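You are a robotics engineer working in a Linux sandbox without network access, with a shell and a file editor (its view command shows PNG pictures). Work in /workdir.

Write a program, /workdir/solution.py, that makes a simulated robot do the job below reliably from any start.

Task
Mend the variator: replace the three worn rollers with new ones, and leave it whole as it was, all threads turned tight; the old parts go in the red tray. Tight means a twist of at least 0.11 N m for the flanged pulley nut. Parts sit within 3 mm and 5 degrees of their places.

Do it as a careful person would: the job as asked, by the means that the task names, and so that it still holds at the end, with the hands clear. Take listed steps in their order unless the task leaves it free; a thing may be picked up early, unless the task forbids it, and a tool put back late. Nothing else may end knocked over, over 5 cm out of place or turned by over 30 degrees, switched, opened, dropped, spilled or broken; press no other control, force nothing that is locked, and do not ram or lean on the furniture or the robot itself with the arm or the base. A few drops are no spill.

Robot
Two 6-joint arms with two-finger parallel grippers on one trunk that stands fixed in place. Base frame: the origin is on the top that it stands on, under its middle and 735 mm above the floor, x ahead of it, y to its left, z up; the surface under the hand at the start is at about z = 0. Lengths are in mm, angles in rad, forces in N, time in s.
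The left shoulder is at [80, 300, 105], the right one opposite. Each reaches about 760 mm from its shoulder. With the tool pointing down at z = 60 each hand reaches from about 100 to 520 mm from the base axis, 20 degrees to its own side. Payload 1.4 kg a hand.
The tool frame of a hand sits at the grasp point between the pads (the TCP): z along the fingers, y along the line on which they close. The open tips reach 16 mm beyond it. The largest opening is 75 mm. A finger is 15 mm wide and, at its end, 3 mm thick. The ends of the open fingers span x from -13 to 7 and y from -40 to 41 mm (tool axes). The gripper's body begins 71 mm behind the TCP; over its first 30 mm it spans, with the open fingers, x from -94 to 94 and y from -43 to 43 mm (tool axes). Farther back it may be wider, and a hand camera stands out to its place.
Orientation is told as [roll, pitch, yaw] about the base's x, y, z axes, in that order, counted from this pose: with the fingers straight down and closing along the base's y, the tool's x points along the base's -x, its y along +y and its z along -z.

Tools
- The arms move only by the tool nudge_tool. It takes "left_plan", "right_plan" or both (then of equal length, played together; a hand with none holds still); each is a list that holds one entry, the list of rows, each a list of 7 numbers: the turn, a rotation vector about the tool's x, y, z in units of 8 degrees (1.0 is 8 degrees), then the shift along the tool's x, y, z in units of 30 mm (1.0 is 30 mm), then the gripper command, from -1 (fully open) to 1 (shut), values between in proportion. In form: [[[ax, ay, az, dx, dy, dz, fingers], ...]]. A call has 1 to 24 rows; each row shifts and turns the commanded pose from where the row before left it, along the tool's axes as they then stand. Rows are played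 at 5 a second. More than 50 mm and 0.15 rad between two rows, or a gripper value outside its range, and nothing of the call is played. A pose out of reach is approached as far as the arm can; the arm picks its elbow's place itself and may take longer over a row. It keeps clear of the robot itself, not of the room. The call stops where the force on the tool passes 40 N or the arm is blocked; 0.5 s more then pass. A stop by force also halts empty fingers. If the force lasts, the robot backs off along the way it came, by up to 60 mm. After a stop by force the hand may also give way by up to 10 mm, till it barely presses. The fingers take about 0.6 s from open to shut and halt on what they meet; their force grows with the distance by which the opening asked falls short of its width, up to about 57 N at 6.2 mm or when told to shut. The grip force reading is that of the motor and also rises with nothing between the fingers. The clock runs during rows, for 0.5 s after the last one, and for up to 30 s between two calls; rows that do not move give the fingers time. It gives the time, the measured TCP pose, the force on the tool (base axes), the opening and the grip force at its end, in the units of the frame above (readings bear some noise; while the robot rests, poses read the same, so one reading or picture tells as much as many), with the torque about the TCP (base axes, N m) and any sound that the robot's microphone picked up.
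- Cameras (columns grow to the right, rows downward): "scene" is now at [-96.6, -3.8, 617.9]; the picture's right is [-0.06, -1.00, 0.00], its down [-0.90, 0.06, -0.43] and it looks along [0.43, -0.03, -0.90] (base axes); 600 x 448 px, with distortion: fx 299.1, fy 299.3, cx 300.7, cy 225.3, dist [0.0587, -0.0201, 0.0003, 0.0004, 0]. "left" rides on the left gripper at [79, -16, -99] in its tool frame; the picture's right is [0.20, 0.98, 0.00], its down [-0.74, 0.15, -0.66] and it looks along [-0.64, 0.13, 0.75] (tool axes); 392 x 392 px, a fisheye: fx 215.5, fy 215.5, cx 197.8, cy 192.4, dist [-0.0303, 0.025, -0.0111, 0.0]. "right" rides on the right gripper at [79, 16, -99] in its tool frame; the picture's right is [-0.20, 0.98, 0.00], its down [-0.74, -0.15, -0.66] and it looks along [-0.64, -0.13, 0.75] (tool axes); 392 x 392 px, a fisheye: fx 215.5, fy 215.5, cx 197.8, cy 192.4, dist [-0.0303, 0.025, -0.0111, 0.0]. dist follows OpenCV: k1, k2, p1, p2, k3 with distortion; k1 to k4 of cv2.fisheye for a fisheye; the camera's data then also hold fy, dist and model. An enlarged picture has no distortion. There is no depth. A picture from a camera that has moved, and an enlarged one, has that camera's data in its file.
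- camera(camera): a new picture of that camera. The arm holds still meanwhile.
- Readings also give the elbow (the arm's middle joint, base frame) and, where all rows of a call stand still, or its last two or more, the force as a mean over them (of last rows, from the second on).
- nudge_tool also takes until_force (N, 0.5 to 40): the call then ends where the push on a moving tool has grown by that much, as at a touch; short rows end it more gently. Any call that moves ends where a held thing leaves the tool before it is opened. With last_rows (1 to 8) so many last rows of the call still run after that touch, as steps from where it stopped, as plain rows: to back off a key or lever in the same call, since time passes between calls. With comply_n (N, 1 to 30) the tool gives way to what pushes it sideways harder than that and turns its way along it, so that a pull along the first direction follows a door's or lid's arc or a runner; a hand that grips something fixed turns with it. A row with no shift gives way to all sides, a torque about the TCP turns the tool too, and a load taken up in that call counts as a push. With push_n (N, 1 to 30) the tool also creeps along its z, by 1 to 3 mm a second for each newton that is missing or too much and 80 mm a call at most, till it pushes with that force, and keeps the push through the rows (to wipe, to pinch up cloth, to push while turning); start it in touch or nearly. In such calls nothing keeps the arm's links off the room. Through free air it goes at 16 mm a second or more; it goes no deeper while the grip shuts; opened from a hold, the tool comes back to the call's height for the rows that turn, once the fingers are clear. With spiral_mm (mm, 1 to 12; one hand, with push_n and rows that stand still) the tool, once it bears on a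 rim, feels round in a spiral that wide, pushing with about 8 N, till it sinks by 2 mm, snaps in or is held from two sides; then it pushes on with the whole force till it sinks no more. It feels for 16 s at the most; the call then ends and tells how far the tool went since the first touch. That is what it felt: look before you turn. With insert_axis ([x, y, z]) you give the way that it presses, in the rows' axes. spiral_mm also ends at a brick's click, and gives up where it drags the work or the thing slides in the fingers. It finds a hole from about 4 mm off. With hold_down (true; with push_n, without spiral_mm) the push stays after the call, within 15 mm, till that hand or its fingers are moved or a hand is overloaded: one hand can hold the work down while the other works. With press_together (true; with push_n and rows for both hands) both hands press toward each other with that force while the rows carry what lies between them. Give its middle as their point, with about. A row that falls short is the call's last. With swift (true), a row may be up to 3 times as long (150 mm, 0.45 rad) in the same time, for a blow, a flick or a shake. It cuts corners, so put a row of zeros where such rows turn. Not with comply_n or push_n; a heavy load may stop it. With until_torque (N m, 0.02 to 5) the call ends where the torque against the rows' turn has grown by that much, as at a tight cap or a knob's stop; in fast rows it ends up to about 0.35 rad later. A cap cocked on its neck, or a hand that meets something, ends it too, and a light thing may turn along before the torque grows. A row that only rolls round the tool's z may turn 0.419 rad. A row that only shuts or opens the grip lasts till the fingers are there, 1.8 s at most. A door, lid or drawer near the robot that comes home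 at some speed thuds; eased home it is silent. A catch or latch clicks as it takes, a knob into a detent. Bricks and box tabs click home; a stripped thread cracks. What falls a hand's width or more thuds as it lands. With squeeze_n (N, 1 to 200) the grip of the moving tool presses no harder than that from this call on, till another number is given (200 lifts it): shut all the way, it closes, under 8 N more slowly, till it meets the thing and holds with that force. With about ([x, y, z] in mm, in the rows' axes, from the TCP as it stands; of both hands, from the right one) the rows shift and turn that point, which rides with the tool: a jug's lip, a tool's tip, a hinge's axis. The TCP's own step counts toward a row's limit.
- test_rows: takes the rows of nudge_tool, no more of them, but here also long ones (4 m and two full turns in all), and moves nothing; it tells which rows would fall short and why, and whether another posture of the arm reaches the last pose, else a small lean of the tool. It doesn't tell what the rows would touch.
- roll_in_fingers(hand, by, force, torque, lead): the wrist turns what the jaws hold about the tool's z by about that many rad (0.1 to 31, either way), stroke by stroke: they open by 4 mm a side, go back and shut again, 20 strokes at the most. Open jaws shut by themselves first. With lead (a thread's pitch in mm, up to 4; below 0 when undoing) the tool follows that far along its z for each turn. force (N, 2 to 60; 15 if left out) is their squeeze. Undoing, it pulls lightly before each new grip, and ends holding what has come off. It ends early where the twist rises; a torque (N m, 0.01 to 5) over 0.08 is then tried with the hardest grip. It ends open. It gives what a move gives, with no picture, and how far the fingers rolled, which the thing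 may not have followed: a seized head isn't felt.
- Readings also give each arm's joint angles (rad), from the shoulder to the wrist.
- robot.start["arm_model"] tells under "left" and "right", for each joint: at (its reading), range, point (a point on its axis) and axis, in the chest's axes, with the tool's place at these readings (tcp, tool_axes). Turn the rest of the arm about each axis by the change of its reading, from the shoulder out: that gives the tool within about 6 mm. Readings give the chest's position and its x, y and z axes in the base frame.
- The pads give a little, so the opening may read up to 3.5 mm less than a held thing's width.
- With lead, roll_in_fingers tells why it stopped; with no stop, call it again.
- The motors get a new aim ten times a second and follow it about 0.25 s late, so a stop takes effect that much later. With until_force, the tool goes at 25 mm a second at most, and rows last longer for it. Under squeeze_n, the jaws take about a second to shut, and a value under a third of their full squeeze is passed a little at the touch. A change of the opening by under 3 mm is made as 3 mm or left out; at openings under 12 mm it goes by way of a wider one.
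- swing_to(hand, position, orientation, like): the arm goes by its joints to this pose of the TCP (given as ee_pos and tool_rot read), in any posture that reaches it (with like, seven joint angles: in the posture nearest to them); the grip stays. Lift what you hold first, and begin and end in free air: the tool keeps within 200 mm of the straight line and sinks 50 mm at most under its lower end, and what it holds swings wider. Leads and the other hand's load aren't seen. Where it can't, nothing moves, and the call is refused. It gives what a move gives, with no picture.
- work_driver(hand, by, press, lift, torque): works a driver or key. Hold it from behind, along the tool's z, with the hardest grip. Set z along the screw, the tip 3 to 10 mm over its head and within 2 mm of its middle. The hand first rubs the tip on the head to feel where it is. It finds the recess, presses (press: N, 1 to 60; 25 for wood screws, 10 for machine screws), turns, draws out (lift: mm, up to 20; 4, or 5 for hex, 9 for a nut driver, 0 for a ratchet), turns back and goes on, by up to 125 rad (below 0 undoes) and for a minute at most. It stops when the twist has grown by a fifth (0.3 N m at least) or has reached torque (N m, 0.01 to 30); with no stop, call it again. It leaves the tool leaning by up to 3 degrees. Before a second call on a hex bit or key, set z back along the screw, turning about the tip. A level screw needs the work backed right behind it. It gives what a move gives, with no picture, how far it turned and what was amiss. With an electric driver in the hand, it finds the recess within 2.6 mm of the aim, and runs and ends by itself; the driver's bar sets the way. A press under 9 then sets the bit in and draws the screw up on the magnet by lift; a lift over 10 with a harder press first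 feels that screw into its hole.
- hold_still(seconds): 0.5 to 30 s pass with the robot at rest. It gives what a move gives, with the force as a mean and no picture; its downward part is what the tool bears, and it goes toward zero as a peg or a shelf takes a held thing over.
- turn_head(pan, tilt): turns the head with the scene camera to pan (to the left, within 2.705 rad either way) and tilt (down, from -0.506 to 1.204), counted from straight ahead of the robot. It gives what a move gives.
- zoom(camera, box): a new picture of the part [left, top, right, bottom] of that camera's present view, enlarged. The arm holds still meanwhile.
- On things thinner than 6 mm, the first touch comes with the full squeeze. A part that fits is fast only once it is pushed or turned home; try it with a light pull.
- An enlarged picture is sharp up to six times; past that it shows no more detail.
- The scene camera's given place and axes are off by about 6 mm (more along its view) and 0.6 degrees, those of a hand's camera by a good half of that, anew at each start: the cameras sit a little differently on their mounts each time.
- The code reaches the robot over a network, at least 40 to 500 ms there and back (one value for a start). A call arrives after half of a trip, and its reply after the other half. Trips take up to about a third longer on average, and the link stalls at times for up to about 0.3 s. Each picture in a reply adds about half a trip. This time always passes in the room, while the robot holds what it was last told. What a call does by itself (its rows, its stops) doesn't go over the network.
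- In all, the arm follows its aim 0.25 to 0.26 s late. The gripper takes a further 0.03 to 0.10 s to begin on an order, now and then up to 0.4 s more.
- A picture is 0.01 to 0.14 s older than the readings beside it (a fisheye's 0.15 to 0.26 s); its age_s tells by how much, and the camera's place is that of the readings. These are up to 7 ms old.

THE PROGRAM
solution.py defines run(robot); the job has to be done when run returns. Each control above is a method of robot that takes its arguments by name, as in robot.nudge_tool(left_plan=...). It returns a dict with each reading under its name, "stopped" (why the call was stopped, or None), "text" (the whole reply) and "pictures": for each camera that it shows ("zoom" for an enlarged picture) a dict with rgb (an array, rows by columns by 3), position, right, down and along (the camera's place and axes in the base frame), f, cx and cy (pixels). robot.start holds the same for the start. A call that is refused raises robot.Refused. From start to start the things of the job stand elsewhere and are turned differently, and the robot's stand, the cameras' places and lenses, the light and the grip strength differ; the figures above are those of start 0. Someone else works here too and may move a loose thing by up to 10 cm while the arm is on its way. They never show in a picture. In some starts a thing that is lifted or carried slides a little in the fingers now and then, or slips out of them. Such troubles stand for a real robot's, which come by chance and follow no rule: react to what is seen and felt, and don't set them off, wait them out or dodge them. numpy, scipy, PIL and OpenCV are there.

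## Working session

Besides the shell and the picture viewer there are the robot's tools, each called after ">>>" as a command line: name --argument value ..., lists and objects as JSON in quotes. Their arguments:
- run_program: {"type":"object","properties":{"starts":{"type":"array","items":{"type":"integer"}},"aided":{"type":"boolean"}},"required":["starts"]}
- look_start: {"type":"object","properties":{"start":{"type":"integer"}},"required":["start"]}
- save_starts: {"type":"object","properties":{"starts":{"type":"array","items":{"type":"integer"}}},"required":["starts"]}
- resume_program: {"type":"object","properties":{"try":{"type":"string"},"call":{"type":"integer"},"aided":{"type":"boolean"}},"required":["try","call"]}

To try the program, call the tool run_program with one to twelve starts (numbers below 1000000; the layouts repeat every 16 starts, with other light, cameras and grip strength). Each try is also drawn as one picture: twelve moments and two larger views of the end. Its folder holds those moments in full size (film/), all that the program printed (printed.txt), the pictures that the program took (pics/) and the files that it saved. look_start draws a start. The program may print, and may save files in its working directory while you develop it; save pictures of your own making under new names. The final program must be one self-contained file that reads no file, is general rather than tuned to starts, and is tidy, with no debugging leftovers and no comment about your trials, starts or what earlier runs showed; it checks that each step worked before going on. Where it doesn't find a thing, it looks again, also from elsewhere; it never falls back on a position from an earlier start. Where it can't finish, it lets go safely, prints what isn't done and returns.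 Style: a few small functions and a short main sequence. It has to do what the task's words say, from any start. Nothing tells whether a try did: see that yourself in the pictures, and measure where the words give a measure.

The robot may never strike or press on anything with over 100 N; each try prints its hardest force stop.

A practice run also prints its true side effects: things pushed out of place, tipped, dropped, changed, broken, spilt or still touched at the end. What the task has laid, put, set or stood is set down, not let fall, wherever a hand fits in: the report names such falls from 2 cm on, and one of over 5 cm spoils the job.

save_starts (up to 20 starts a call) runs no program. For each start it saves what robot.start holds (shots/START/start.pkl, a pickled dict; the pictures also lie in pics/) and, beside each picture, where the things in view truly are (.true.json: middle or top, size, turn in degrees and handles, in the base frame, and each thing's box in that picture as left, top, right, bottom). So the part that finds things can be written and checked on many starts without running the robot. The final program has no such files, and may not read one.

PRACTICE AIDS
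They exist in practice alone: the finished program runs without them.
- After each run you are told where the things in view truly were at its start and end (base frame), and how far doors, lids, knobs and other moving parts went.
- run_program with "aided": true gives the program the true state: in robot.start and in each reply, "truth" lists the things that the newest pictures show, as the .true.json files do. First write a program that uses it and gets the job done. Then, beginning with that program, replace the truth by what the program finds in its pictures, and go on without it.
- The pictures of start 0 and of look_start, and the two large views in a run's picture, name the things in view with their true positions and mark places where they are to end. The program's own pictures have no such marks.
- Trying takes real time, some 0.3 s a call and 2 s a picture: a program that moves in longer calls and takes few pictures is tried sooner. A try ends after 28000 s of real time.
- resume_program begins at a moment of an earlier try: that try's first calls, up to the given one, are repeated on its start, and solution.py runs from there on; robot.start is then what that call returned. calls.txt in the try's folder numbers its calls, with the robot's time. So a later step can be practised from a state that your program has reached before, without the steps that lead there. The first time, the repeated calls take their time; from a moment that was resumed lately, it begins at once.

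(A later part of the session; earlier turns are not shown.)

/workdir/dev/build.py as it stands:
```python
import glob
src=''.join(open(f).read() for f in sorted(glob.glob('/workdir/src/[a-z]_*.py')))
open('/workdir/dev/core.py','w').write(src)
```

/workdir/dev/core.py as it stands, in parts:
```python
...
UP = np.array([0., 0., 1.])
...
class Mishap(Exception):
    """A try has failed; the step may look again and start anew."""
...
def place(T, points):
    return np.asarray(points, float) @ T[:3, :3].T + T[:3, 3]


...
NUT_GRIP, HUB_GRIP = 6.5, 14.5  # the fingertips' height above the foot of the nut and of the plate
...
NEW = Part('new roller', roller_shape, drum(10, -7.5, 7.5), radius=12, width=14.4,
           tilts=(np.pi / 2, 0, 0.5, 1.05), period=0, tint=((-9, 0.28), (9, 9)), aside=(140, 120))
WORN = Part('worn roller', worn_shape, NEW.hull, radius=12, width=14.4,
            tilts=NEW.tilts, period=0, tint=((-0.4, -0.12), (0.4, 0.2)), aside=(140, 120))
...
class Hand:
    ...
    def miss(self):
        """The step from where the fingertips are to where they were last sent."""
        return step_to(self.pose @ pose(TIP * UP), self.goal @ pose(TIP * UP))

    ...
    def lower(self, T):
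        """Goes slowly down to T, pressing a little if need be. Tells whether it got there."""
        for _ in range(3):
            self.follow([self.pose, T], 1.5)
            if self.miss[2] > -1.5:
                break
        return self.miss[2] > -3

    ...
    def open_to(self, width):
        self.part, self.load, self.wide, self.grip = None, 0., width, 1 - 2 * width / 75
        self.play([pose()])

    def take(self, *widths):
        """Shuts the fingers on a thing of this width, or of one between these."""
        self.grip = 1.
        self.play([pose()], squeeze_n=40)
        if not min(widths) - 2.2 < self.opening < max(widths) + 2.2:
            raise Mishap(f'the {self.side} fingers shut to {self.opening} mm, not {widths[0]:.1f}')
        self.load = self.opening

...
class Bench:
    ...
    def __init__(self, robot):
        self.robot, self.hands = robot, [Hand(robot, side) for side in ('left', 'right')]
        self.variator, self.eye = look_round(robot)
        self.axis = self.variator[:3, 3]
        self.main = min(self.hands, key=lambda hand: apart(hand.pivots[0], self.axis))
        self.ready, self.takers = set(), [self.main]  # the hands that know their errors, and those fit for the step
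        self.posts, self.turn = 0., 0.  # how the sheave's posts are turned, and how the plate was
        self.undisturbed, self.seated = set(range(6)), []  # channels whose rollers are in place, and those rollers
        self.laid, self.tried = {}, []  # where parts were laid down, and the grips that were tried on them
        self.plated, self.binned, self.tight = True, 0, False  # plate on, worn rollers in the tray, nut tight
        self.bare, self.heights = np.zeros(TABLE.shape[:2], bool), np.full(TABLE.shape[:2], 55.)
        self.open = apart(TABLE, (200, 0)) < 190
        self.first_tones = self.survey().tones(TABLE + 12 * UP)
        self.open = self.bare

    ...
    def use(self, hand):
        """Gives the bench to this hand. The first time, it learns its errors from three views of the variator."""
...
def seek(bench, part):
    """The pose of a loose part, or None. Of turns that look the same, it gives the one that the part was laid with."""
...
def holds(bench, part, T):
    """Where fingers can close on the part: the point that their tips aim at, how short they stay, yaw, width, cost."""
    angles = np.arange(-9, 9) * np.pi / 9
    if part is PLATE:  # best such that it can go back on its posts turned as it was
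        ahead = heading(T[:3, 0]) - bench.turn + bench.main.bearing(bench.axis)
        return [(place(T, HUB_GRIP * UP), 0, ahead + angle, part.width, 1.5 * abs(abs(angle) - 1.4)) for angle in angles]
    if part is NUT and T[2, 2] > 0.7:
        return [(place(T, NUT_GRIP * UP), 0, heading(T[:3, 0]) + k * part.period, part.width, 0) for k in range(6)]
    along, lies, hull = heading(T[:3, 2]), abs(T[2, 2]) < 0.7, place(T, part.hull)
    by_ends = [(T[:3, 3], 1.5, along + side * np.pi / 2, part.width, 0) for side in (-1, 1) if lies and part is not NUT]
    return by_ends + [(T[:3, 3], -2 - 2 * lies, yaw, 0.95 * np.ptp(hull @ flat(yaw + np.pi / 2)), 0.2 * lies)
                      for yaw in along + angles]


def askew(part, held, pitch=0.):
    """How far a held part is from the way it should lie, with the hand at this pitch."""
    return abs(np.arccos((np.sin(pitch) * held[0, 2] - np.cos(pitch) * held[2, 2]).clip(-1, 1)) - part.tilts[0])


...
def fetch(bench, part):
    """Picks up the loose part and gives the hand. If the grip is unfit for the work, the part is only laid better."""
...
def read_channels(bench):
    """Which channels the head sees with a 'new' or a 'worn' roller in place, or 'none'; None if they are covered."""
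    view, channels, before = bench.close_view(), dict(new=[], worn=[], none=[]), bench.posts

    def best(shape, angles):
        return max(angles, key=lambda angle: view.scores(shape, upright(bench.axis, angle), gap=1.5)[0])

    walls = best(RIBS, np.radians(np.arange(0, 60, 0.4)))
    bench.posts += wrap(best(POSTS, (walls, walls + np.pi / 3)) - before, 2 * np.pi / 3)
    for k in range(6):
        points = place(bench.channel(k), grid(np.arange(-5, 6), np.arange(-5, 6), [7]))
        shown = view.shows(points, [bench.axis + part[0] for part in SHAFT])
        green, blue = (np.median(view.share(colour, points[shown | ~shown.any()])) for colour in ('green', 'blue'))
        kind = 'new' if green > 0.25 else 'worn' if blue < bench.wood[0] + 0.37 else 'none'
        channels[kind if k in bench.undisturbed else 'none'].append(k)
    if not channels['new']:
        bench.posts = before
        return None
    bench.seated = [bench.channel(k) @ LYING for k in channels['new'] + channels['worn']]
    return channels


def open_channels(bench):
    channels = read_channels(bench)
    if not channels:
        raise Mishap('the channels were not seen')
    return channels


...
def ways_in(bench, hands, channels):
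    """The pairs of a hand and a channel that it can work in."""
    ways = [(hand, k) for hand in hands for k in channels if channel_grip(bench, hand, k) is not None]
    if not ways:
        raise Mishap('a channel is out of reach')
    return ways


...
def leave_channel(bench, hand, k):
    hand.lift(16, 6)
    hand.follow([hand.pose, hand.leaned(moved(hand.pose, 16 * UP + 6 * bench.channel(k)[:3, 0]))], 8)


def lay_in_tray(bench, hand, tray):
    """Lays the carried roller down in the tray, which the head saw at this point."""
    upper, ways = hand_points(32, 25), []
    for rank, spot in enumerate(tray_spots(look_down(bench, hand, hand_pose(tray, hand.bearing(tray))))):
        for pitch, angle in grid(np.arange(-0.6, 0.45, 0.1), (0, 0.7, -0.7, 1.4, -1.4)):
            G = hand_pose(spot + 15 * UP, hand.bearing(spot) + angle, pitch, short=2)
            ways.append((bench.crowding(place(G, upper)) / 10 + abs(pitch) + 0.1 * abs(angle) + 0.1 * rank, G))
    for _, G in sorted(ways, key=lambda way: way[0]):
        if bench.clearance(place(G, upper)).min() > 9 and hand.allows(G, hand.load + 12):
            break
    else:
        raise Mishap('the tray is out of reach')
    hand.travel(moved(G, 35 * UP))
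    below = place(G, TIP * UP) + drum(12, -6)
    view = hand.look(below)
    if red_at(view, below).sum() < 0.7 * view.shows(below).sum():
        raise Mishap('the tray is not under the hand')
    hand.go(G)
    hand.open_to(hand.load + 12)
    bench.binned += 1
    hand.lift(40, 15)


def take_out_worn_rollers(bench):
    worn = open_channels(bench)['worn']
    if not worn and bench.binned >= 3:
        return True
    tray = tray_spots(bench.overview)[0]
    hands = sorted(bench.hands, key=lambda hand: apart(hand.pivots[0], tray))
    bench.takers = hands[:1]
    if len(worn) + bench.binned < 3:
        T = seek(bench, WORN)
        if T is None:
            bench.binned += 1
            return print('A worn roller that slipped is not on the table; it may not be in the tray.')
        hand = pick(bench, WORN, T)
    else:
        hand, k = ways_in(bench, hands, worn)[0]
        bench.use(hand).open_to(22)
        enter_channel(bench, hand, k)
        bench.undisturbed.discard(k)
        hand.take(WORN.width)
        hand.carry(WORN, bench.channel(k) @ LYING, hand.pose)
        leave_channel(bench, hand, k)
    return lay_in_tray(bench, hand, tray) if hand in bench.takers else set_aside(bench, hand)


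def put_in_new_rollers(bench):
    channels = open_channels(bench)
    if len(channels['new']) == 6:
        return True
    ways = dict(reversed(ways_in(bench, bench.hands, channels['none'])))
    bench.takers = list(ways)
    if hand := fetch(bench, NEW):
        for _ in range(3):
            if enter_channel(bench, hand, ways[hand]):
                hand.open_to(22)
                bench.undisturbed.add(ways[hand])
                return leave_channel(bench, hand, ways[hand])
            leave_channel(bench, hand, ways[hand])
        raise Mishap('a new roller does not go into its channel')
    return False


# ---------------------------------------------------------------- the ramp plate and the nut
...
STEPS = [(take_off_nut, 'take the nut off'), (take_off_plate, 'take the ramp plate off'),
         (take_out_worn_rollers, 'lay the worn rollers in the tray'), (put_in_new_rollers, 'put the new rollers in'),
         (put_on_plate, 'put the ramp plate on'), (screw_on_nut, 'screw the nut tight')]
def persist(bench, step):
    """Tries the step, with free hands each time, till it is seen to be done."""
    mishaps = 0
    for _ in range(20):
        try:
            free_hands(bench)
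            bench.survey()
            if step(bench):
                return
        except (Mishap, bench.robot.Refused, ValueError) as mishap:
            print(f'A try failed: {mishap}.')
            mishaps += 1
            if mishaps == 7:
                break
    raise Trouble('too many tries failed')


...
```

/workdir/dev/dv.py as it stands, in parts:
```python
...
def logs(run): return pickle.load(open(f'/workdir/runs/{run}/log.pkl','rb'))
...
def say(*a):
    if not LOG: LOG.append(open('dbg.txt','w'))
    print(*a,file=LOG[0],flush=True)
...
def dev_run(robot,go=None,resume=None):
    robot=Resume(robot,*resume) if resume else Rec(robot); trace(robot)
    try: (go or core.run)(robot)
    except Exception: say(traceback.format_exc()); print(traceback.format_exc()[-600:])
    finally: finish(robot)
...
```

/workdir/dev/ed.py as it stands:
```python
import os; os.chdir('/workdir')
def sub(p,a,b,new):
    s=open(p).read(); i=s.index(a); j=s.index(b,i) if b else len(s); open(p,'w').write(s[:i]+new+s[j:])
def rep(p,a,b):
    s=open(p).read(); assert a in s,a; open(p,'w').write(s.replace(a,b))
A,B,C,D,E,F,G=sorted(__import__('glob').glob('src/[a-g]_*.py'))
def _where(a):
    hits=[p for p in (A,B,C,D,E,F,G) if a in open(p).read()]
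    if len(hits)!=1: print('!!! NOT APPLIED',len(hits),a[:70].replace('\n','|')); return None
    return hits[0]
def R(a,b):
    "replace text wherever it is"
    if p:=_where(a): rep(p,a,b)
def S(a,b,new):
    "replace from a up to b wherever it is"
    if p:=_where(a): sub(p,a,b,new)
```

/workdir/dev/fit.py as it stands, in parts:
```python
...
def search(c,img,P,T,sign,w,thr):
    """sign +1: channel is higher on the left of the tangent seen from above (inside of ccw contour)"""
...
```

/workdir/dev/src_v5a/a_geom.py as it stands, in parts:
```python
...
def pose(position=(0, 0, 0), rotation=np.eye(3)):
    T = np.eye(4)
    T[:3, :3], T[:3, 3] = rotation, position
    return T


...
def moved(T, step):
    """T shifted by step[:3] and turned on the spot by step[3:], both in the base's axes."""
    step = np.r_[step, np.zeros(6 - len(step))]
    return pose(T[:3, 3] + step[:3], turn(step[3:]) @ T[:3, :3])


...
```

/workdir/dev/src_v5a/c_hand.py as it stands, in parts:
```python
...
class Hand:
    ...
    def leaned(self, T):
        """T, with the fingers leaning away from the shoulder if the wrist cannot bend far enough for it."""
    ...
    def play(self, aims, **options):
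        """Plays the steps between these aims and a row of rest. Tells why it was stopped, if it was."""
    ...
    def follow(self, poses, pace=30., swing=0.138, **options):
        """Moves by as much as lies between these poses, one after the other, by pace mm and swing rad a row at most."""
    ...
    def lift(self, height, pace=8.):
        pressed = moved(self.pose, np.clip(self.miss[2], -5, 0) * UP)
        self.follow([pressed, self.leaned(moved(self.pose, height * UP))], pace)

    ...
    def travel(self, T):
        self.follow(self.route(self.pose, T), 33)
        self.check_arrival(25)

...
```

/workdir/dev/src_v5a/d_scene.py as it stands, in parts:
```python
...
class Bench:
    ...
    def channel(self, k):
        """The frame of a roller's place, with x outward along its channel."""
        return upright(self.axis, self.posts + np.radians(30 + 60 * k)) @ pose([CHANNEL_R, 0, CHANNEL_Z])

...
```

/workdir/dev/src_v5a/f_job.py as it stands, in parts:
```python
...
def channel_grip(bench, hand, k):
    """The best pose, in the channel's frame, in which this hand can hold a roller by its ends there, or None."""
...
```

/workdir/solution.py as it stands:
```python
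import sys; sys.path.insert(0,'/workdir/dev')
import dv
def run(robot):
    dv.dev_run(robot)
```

```bash
cd /workdir; sed -n "287,436p" runs/044_start204/dbg.txt | grep -v "    go \|sight #" | cut -c1-150 | grep -v "^> \(seek\|inspect\|look_down\|free_hands\|read_ch\)\|  seek =\|  inspect ="; python3 - <<'E'
import sys; sys.path.insert(0,'/workdir/dev')
from dv import *
L=logs('044_start204'); last=None
for i in range(170,302):
    t=[(np.round(t['centre']).astype(int).tolist()) for t in L[i][2].get('truth',[]) if 'worn' in t['name']]
    if t and t!=last: print(i,t,end=' | '); last=t
E
```

```text
      #189 t411 r tip[248.5  43.2  68.6] rpy[-0.  -0.4 30.2] F[ 0. -2. -0.] Tz-0.01 w22.1  1  
      #190 t415 r tip[249.5  44.1 124.8] rpy[ 0.9 -2.2 30.1] F[-1. -2. -1.] Tz0.03 w21.8  15  
      #191 t419 r tip[ 394.5 -296.6  103.4] rpy[-0.1  1.4 -0. ] F[ 1. -0.  1.] Tz0.02 w21.8  18  
> take_out_worn_rollers #192
  = {'new': [0, 2, 4], 'worn': [3, 5], 'none': [1]} posts -60.0 wood [-0.43 -0.03  4.72]
    spots worn roller #194 [[247, 45, 76]]
      #195 t425 r tip[247.   45.9 141.3] rpy[ 0.5 -5.8 61.5] F[-2. -4. -2.] Tz-0.02 w21.8  18  
    spots worn roller #197 [[248, 41, 76], [276, 118, 12], [230, 128, 12], [258, 122, 12], [294, 116, 12]]
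    identify worn roller #197 at [248.  41.  76.] -> [247.6  40.9  74.8] z [-0.51  0.86  0.03]
> pick worn roller #197
> choose_grip worn roller #197
    allows True r [248.  41.  76.] [ 0.  0. 31.] open 28
      #199 t429 r tip[246.7  46.2 141.3] rpy[ 0.5 -5.9 61.5] F[-1. -3. -2.] Tz0.03 w27.9  1  
      #200 t431 r tip[247.7  43.  118.3] rpy[ 0.5 -1.3 31.1] F[-0. -0.  2.] Tz0.0 w27.9  9  
    spot worn roller #201 met 0.71 at [252.9  45.2  77.3] z [-0.51  0.86  0.04] yaw -149.3 shift [ 5.3  4.3  2.5 -0.   0.9 -0.2]
      #202 t434 r tip[253.2  43.6  96.5] rpy[-0.1 -0.3 30.6] F[-0. -1.  1.] Tz-0.03 w27.9  9  
    spot worn roller #203 met 0.59 at [251.2  44.3  77.4] z [-0.51  0.86  0.04] yaw -149.6 shift [-1.7 -0.9  0.1 -0.4 -0.1 -0.2]
      #204 t437 r tip[251.5  43.9  78.4] rpy[-0.4  0.3 30.4] F[0. 0. 1.] Tz0.0 w27.9  8  
      #205 t438 r tip[250.8  46.6  78.7] rpy[ 0.3  0.2 30.3] F[1. 2. 3.] Tz-0.04 w0.0  1 {'squeeze_n': 40} 
   !! take the right fingers shut to 0.0 mm, not 14.4
!!! take_out_worn_rollers Mishap('the right fingers shut to 0.0 mm, not 14.4') 
      #206 t439 r tip[250.8  45.3  78.3] rpy[-0.1  0.2 30.3] F[-0. -1. -0.] Tz0.03 w28.1  1  
      #207 t442 r tip[254.8  46.8 122.2] rpy[ 0.6 -1.9 30.3] F[3. 5. 2.] Tz-0.03 w28.1  12  
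      #208 t447 r tip[ 394.  -298.   103.9] rpy[-0.4  2.1  0.2] F[-0.  0. -0.] Tz0.0 w28.1  18  
> take_out_worn_rollers #209
  = {'new': [0, 2, 4], 'worn': [3, 5], 'none': [1]} posts -58.4 wood [-0.43 -0.03  4.72]
    spots worn roller #211 [[247, 46, 76]]
      #212 t453 r tip[247.2  50.6 138.2] rpy[-0.  -5.9 61.5] F[-1. -2. -1.] Tz-0.01 w28.1  18  
    spots worn roller #214 [[248, 43, 76], [230, 128, 12], [278, 118, 12], [248, 126, 12], [296, 118, 12]]
    identify worn roller #214 at [248.  43.  76.] -> [252.9  47.4  81.7] z [0.69 0.44 0.58]
> pick worn roller #214
> choose_grip worn roller #214
    allows True r [253.  49.  78.] [16. -6. 33.] open 28
      #216 t457 r tip[247.2  50.7 138.2] rpy[-0.  -5.9 61.5] F[-2. -2. -0.] Tz-0.03 w28.1  1  
      #217 t460 r tip[254.6  44.9 116.5] rpy[15.3 -5.6 33.1] F[2. 2. 1.] Tz0.01 w28.1  10  
    spot worn roller #218 met 0.68 at [252.9  45.   81.7] z [0.73 0.43 0.54] yaw 120.1 shift [ 0.1 -2.4 -0.  -1.   2.5 -1.6]
      #219 t462 r tip[251.5  47.7  94.8] rpy[16.2 -6.  30.9] F[4. 5. 1.] Tz0.0 w28.1  9  
      #220 t465 r tip[252.5  46.2  93.9] rpy[16.2 -6.2 30.8] F[2. 2. 2.] Tz-0.01 w28.1  9  
    spot worn roller #221 met 0.49 at [250.6  44.3  80.8] z [0.72 0.4  0.56] yaw 118.8 shift [-2.4 -0.7 -0.9  1.3 -1.3 -1.3]
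      #222 t468 r tip[250.5  44.7  78.8] rpy[16.3 -5.7 30. ] F[2. 1. 1.] Tz-0.02 w28.1  8  
      #223 t469 r tip[250.3  42.8  78.3] rpy[16.  -5.5 30. ] F[-0. -0. -0.] Tz-0.01 w0.3  1 {'squeeze_n': 40} 
   !! take the right fingers shut to 0.3 mm, not 19.0
!!! take_out_worn_rollers Mishap('the right fingers shut to 0.3 mm, not 19.0') 
      #224 t470 r tip[250.4  44.2  78.8] rpy[16.3 -5.6 30. ] F[-0. -1. -1.] Tz0.01 w28.2  1  
      #225 t474 r tip[251.4  45.  126. ] rpy[16.4 -6.  30. ] F[-1. -2. -2.] Tz0.01 w28.2  13  
      #226 t478 r tip[ 396.9 -295.6  104.8] rpy[0.2 1.  0.1] F[-0.  1.  1.] Tz-0.03 w28.2  18  
> take_out_worn_rollers #227
  = {'new': [0, 2, 4], 'worn': [3, 5], 'none': [1]} posts -54.0 wood [-0.43 -0.03  4.72]
    spots worn roller #229 [[245, 48, 76]]
      #230 t484 r tip[246.3  48.2 137.9] rpy[ 0.6 -5.7 61.8] F[-1. -3. -1.] Tz-0.05 w28.2  18  
    spots worn roller #232 [[246, 46, 76], [268, 122, 12], [228, 128, 12], [284, 116, 12], [246, 128, 12]]
    identify worn roller #232 at [246.  46.  76.] -> [245.6  45.8  75.9] z [ 0.61 -0.79 -0.  ]
> pick worn roller #232
> choose_grip worn roller #232
    allows True r [245.  45.  77.] [ -0. -20.  38.] open 28
      #234 t488 r tip[246.2  48.3 137.8] rpy[ 0.6 -5.7 61.8] F[ 0. -2. -0.] Tz-0.01 w28.2  1  
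      #235 t490 r tip[245.   46.3 115. ] rpy[ -0.3 -19.3  38.2] F[1. 3. 0.] Tz0.02 w28.2  9  
    spot worn roller #236 met 0.59 at [248.7  45.7  80.4] z [ 0.57 -0.82 -0.03] yaw 34.4 shift [ 3.1 -0.1  4.5  1.2  1.  -3.5]
      #237 t493 r tip[247.5  45.8 102.4] rpy[  0.2 -20.1  34.3] F[1. 1. 1.] Tz0.06 w28.2  8  
    spot worn roller #238 met 0.43 None
!!! take_out_worn_rollers Mishap('the right camera does not show the worn roller where it should be') 
      #239 t496 r tip[247.6  46.4 127.4] rpy[  0.4 -20.4  34. ] F[-1. -1. -2.] Tz0.05 w28.2  8  
      #240 t500 r tip[ 397.9 -296.1  106.2] rpy[-0.   1.3  0.1] F[ 0. -1.  1.] Tz-0.04 w28.2  18  
> take_out_worn_rollers #241
  = {'new': [0, 2, 4], 'worn': [3, 5], 'none': [1]} posts -54.0 wood [-0.43 -0.03  4.72]
    spots worn roller #243 [[245, 48, 76]]
      #244 t506 r tip[242.9  48.1 139.3] rpy[ 0.6 -6.  61.9] F[-1. -3. -2.] Tz0.0 w28.2  17  
    spots worn roller #246 [[248, 47, 76], [278, 118, 12], [228, 128, 12], [262, 124, 12], [246, 130, 12]]
    identify worn roller #246 at [248.  47.  76.] -> [251.8  47.8  82.5] z [0.68 0.46 0.56]
> pick worn roller #246
> choose_grip worn roller #246
      #247 t514 r tip[ 400.2 -295.6  107. ] rpy[0.1 0.9 0.1] F[1. 1. 0.] Tz0.02 w28.2  18  
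    allows True l [253.  49.  79.] [  0. -20.  34.] open 28
      #249 t515 l tip[392.4 295.1  98. ] rpy[0.1 2.1 0.3] F[-2. -1. -1.] Tz-0.01 w28.6  1  
      #250 t520 l tip[254.1  48.1 122.9] rpy[ -0.7 -20.3  34.3] F[ 0. -1.  1.] Tz0.0 w28.6  18  
    spot worn roller #251 met 0.54 at [247.2  45.   82.5] z [0.64 0.46 0.62] yaw 123.8 shift [-4.6 -2.8 -0.   2.  -3.2  1.7]
      #252 t523 l tip[249.5  47.6  94.2] rpy[ -0.6 -20.5  35.6] F[ 1. -2.  1.] Tz-0.02 w28.6  10  
      #253 t525 l tip[248.4  44.8  96.1] rpy[ -1.2 -20.4  36.2] F[ 2. -2.  0.] Tz-0.02 w28.6  10  
    spot worn roller #254 met 0.38 None
!!! take_out_worn_rollers Mishap('the left camera does not show the worn roller where it should be') 
      #255 t528 l tip[248.3  45.6 125.3] rpy[ -1.2 -20.4  36.2] F[-1.  1. -1.] Tz-0.01 w28.6  9  
      #256 t533 l tip[392.5 296.2  98.1] rpy[-0.   1.5  0.2] F[ 0. -0. -0.] Tz0.02 w28.6  20  
> take_out_worn_rollers #257
  = {'new': [0, 2, 4], 'worn': [3, 5], 'none': [1]} posts -54.0 wood [-0.43 -0.03  4.72]
    spots worn roller #259 [[245, 48, 76]]
      #260 t539 r tip[245.   54.4 141.6] rpy[ 0.7 -6.  61.8] F[-2. -3. -2.] Tz-0.02 w28.2  17  
    spots worn roller #262 [[248, 46, 76], [228, 128, 12], [278, 116, 12], [246, 126, 12], [264, 126, 12]]
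    identify worn roller #262 at [248.  46.  76.] -> [245.5  44.3  78.7] z [-0.57  0.82  0.  ]
> pick worn roller #262
> choose_grip worn roller #262
    allows True r [245.  44.  80.] [ 0.  0. 35.] open 28
      #264 t543 r tip[245.   54.5 141.6] rpy[ 0.7 -6.  61.8] F[-2. -2. -2.] Tz-0.04 w28.2  1  
      #265 t545 r tip[242.7  38.7 117.9] rpy[ 0.6 -1.2 35.4] F[-2. -2. -1.] Tz0.04 w28.2  9  
    spot worn roller #266 met 0.63 at [247.4  47.8  82.1] z [-0.59  0.81  0.02] yaw -143.6 shift [2.  3.5 3.4 0.6 0.8 1.4]
      #267 t548 r tip[250.   50.7 104. ] rpy[ 0.2 -1.  36.3] F[1. 2. 0.] Tz-0.01 w28.2  9  
      #268 t550 r tip[248.5  46.6  98.1] rpy[-0.5 -0.1 36.4] F[0. 2. 0.] Tz0.0 w28.2  9  
    spot worn roller #269 met 0.56 at [246.5  48.8  82.2] z [-0.59  0.81 -0.02] yaw -144.0 shift [-0.9  1.   0.1 -1.6 -1.3 -0.4]
      #270 t553 r tip[247.7  49.7  85.5] rpy[-0.4 -0.2 36. ] F[1. 1. 1.] Tz0.04 w28.2  8  
      #271 t556 r tip[246.2  47.6  83.3] rpy[-0.6  0.4 35.9] F[ 0.  0. -0.] Tz0.02 w28.2  9  
      #272 t558 r tip[246.8  47.6  82.4] rpy[-0.6  0.4 35.8] F[1. 0. 1.] Tz-0.04 w0.9  1 {'squeeze_n': 40} 
   !! take the right fingers shut to 0.9 mm, not 14.4
!!! take_out_worn_rollers Mishap('the right fingers shut to 0.9 mm, not 14.4') 
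      #273 t559 r tip[246.1  47.2  82.8] rpy[-0.6  0.5 35.9] F[-2. -2. -1.] Tz0.01 w27.9  1  
      #274 t562 r tip[248.   49.5 119.6] rpy[ 0.6 -2.4 35.6] F[-1. -1. -1.] Tz0.02 w27.9  11  
      #275 t566 r tip[ 396.  -294.7  104.8] rpy[0.6 1.3 0.1] F[ 0. -0.  0.] Tz-0.01 w27.9  18  
> take_out_worn_rollers #276
170 [[225, 0, 70], [251, 45, 70], [199, 45, 70]] | 188 [[225, 0, 70], [251, 45, 70], [200, 45, 70]] | 189 [[224, -1, 70], [250, 43, 70], [200, 44, 70]] | 190 [[224, -1, 70], [251, 43, 70], [200, 44, 70]] | 201 [[224, -1, 70], [251, 43, 70]] | 203 [[251, 43, 70]] | 205 [[252, 42, 70]] | 206 [[251, 46, 70]] | 209 [[226, 1, 70], [251, 46, 70], [200, 45, 70]] | 218 [[251, 46, 70]] | 223 [[249, 49, 70]] | 224 [[250, 48, 70]] | 227 [[228, 1, 70], [250, 48, 70], [199, 42, 70]] | 236 [[250, 48, 70]] | 241 [[228, 1, 70], [250, 48, 70], [199, 42, 70]] | 251 [[250, 48, 70]] | 257 [[228, 1, 70], [250, 48, 70], [199, 42, 70]] | 266 [[228, 1, 70], [250, 48, 70]] | 269 [[250, 48, 70]] | 276 [[228, 1, 70], [250, 48, 70], [199, 42, 70]] | 285 [[250, 48, 70]] | 291 [[250, 48, 102]] | 293 [[280, -142, 132]] | 294 [[228, 1, 70], [280, -142, 132]] | 296 [[228, 1, 70], [264, -150, 50]] | 297 [[264, -150, 50]] | 298 [[262, -152, 15]] | 299 [[262, -152, 14]] | 
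```

```bash
cd /workdir; cat > dev/t70.py <<'E'
import re,glob,sys,numpy as np
W=[];N=[];O=[]
for f in sorted(glob.glob('/workdir/runs/0[2-9]*/dbg.txt')):
    if f.split('/')[3][:3]<sys.argv[1]: continue
    L=open(f).read().split('\n')
    for i,l in enumerate(L):
        if l.startswith('    lower') and 'miss' in l:
            m=[float(x) for x in re.findall(r'-?\d+\.?\d*',l.split('miss')[1])]
            w=re.search(r' w([\d.]+)',L[i-1]); 
            if not w: continue
            w=float(w[1]); n=0
            while L[i-1-n].startswith('      #'): n+=1
            if 'enter_channel' in L[i+1]:
                z=float(re.findall(r'-?\d+\.?\d*',L[i-1].split('tip')[1])[2])
                w2=re.search(r' w([\d.]+)',L[i+2])
                (W if w>20 else N).append((m[2],n,z,float(w2[1]) if w2 else 0))
            else: O.append((m[2],n,w))
W=np.array(W);N=np.array(N);O=np.array(O)
np.set_printoptions(precision=1,suppress=True,linewidth=170)
for t,A in (('empty',W),('roller',N),('other',O)): print(t,len(A),np.percentile(A[:,0],[0,2,10,25,50,75,90,98,100]),'calls',np.bincount(A[:,1].astype(int)))
print(W[np.argsort(-W[:,0])][:14].tolist()); print(W[np.argsort(W[:,0])][:6].tolist())
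E
python3 dev/t70.py 020
```

```text
empty 146 [-5.8 -4.9 -1.2 -0.5  0.3  1.1  1.8  2.5  3.6] calls [  0 108  31   7]
roller 142 [-7.1 -6.5 -4.2 -1.1 -0.3  0.5  1.1  1.5  2.2] calls [ 0 99 21 22]
other 249 [-10.   -4.7  -2.8  -1.4  -0.6   0.    0.6   1.3   2.5] calls [  0 148  37  61   0   3]
[[3.57, 2.0, 68.4, 21.4], [2.7, 1.0, 69.6, 14.2], [2.58, 2.0, 69.4, 14.2], [2.5, 1.0, 69.5, 14.3], [2.36, 1.0, 70.9, 14.2], [2.32, 2.0, 69.7, 14.2], [2.29, 1.0, 71.0, 14.2], [2.28, 2.0, 69.7, 14.3], [2.19, 2.0, 69.8, 14.2], [2.12, 2.0, 70.2, 14.0], [2.12, 1.0, 69.9, 14.1], [2.05, 1.0, 71.3, 14.3], [1.91, 1.0, 71.4, 14.2], [1.81, 1.0, 71.5, 14.2]]
[[-5.76, 3.0, 78.1, 0.7], [-5.61, 3.0, 78.9, 0.0], [-5.01, 3.0, 78.3, 0.0], [-4.94, 3.0, 78.2, 0.7], [-4.68, 3.0, 78.0, 0.0], [-1.48, 2.0, 73.5, 0.0]]
```

```bash
cd /workdir; for f in runs/0[2-9]*/dbg.txt; do a=$(grep -B2 "enter_channel = False" $f | grep -c "w2[12]"); b=$(grep -B2 "enter_channel = False" $f | grep -c "w1[345]"); [ "$a$b" != "00" ] && echo $f empty $a roller $b; done; echo; grep -c "enter_channel = " runs/0[2-9]*/dbg.txt | awk -F: '{s+=$2} END{print s}'
```

```text
runs/022_start11/dbg.txt empty 0 roller 1
runs/023_start16/dbg.txt empty 0 roller 18
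runs/023_start24/dbg.txt empty 4 roller 0
runs/034_start49/dbg.txt empty 0 roller 1
runs/034_start51/dbg.txt empty 0 roller 1
runs/038_start127/dbg.txt empty 0 roller 1

288
```

```bash
cd /workdir; cat > /tmp/e5.py <<'E'
import sys; sys.path.insert(0,'/workdir/dev')
from ed import *
R("            if self.miss[2] > -1.5:\n","            if -1.5 < self.miss[2] < 2.8:\n")
R("""        self.undisturbed, self.seated = set(range(6)), []  # channels whose rollers are in place, and those rollers
""","""        self.unfilled, self.askew = set(), set()  # channels that await a new roller, and those where one lies askew
        self.seated = []  # the poses of the rollers that are in their places
""")
R("channels[kind if k in bench.undisturbed else 'none'].append(k)","channels['none' if k in bench.askew else kind].append(k)")
R('''def lay_in_tray(bench, hand, tray):''','''def grip_in_channel(bench, hand, k):
    """Grips the roller in this channel by its ends. If that fails, the next try takes it for a loose one."""
    bench.use(hand).open_to(22)
    enter_channel(bench, hand, k)
    bench.unfilled.add(k)
    bench.askew.add(k)
    hand.take(NEW.width)
    bench.askew.remove(k)


def let_go_in_channel(bench, hand, k):
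    hand.open_to(22)
    bench.unfilled.discard(k)
    leave_channel(bench, hand, k)


def lay_in_tray(bench, hand, tray):''')
R('''    if len(worn) + bench.binned < 3:
        T = seek(bench, WORN)
''','''    if len(worn) + bench.binned < 3:
        bench.askew.clear()
        T = seek(bench, WORN)
''')
R('''        bench.use(hand).open_to(22)
        enter_channel(bench, hand, k)
        bench.undisturbed.discard(k)
        hand.take(WORN.width)
''','''        grip_in_channel(bench, hand, k)
''')
S('def put_in_new_rollers(bench):',"        raise Mishap('a new roller does not go",'''def put_in_new_rollers(bench):
    channels = open_channels(bench)
    if fallen_in := bench.unfilled.intersection(channels['new']):
        hand, k = ways_in(bench, bench.hands, fallen_in)[0]
        grip_in_channel(bench, hand, k)
        return let_go_in_channel(bench, hand, k)
    if len(channels['new']) == 6:
        return True
    ways = dict(reversed(ways_in(bench, bench.hands, channels['none'])))
    bench.takers = list(ways)
    bench.askew.clear()
    if hand := fetch(bench, NEW):
        for _ in range(3):
            if enter_channel(bench, hand, ways[hand]):
                return let_go_in_channel(bench, hand, ways[hand])
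            leave_channel(bench, hand, ways[hand])
''')
R("""        return [(place(T, HUB_GRIP * UP), 0, ahead + angle, part.width, 1.5 * abs(abs(angle) - 1.4)) for angle in angles]
""","""        return [(place(T, HUB_GRIP * UP), 0, ahead + off, part.width, 1.5 * abs(abs(off) - 1.4)) for off in angles]
""")
R("if mishaps == 7:","if mishaps == 10:")
R("    for _ in range(20):\n        try:","    for _ in range(24):\n        try:")
E
python3 /tmp/e5.py; python3 dev/build.py; awk 'length>120{print FILENAME": "FNR}' dev/core.py; grep -n undisturbed dev/*.py | grep -v "^dev/v[0-9]"; cat dev/dropsol.py
```

```text
import sys; sys.path.insert(0,'/workdir/dev')
import dv, core, numpy as np
def run(robot,resume=None):
    start=dv.logs(resume[0])[0][2] if resume else robot.start
    rng=np.random.default_rng(int(abs(start["left_ee_pos"][0]*1000+start["right_ee_pos"][1]*37+start["left_ee_pos"][2]*771))+SEED)
    core.STEPS[:]=[core.STEPS[k] for k in KEEP]
    # each step drops its part in so many of its long carrying travels
    names=[f.__name__ for f,_ in core.STEPS]
    left={}; t0=core.Hand.travel; p0=core.persist; now=[None]
    def persist(bench,step):
        now[0]=names[[f for f,_ in core.STEPS].index(step)]; left.setdefault(now[0],DROPS.get(now[0],0)); return p0(bench,step)
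    core.persist=persist
    def travel(s,T):
        if s.part and left[now[0]] and core.apart(s.pose[:3,3],T[:3,3])>70:
            left[now[0]]-=1
            way=core.stepped(s.route(s.pose,T),10,0.05); k=max(1,int(rng.uniform(0.02,0.98)*len(way)))
            s.follow(way[:k+1][::3]+[way[k]],33)
            dv.say('DROP',s.part.name,(s.pose@s.held)[:3,3].round())
            load=s.load; s.load=0; s.grip=1-2*(load+8)/75; s.play([core.pose()]); s.load=load; s.grip=1.; s.play([core.pose()]); s.play([core.pose()])
        return t0(s,T)
    core.Hand.travel=travel
    dv.dev_run(robot,resume=resume)
SEED=1
KEEP=(0,1,2,3)
DROPS=dict(take_out_worn_rollers=2,put_in_new_rollers=2)
```

```bash
cd /workdir; cat > dev/cupsol.py <<'E'
"practice only: lets rollers go over the open cup to exercise the recovery"
import sys; sys.path.insert(0,'/workdir/dev')
import dv, core, numpy as np
def run(robot):
    start=robot.start
    rng=np.random.default_rng(int(abs(start["left_ee_pos"][0]*1000+start["right_ee_pos"][1]*37+start["left_ee_pos"][2]*771))+3)
    core.STEPS[:]=core.STEPS[:4]
    left={core.WORN:[1,0,1],core.NEW:[1,0,1]}
    def drop(s):
        dv.say('DROP',s.part.name,(s.pose@s.held)[:3,3].round())
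        load=s.load; s.load=0; s.grip=1-2*(load+8)/75; s.play([core.pose()]); s.load=load; s.grip=1.; s.play([core.pose()]); s.play([core.pose()])
    def offset():
        if rng.random()<0.65: return [rng.uniform(0,7),rng.uniform(-2,2),rng.uniform(15,33)]
        return [rng.uniform(0,12),rng.uniform(-14,14),rng.uniform(30,38)]
    l0,e0=core.leave_channel,core.enter_channel
    def leave_channel(bench,hand,k):
        if hand.part is core.WORN and left[core.WORN] and left[core.WORN].pop(0):
            hand.lift(15,6); o=offset()
            hand.follow([hand.pose,hand.leaned(core.moved(hand.pose,(bench.channel(k)@core.pose(o))[:3,3]-(hand.pose@hand.held)[:3,3]))],8)
            drop(hand)
        return l0(bench,hand,k)
    def enter_channel(bench,hand,k):
        if hand.part is core.NEW and left[core.NEW] and left[core.NEW].pop(0):
            grip=core.channel_grip(bench,hand,k)
            hand.travel(bench.channel(k)@core.pose([6,0,34])@grip)
            hand.follow([hand.pose,hand.leaned(bench.channel(k)@core.pose(offset())@grip)],8)
            drop(hand)
        return e0(bench,hand,k)
    core.leave_channel,core.enter_channel=leave_channel,enter_channel
    dv.dev_run(robot)
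E
cp dev/cupsol.py solution.py
```

```text
(no output)
```

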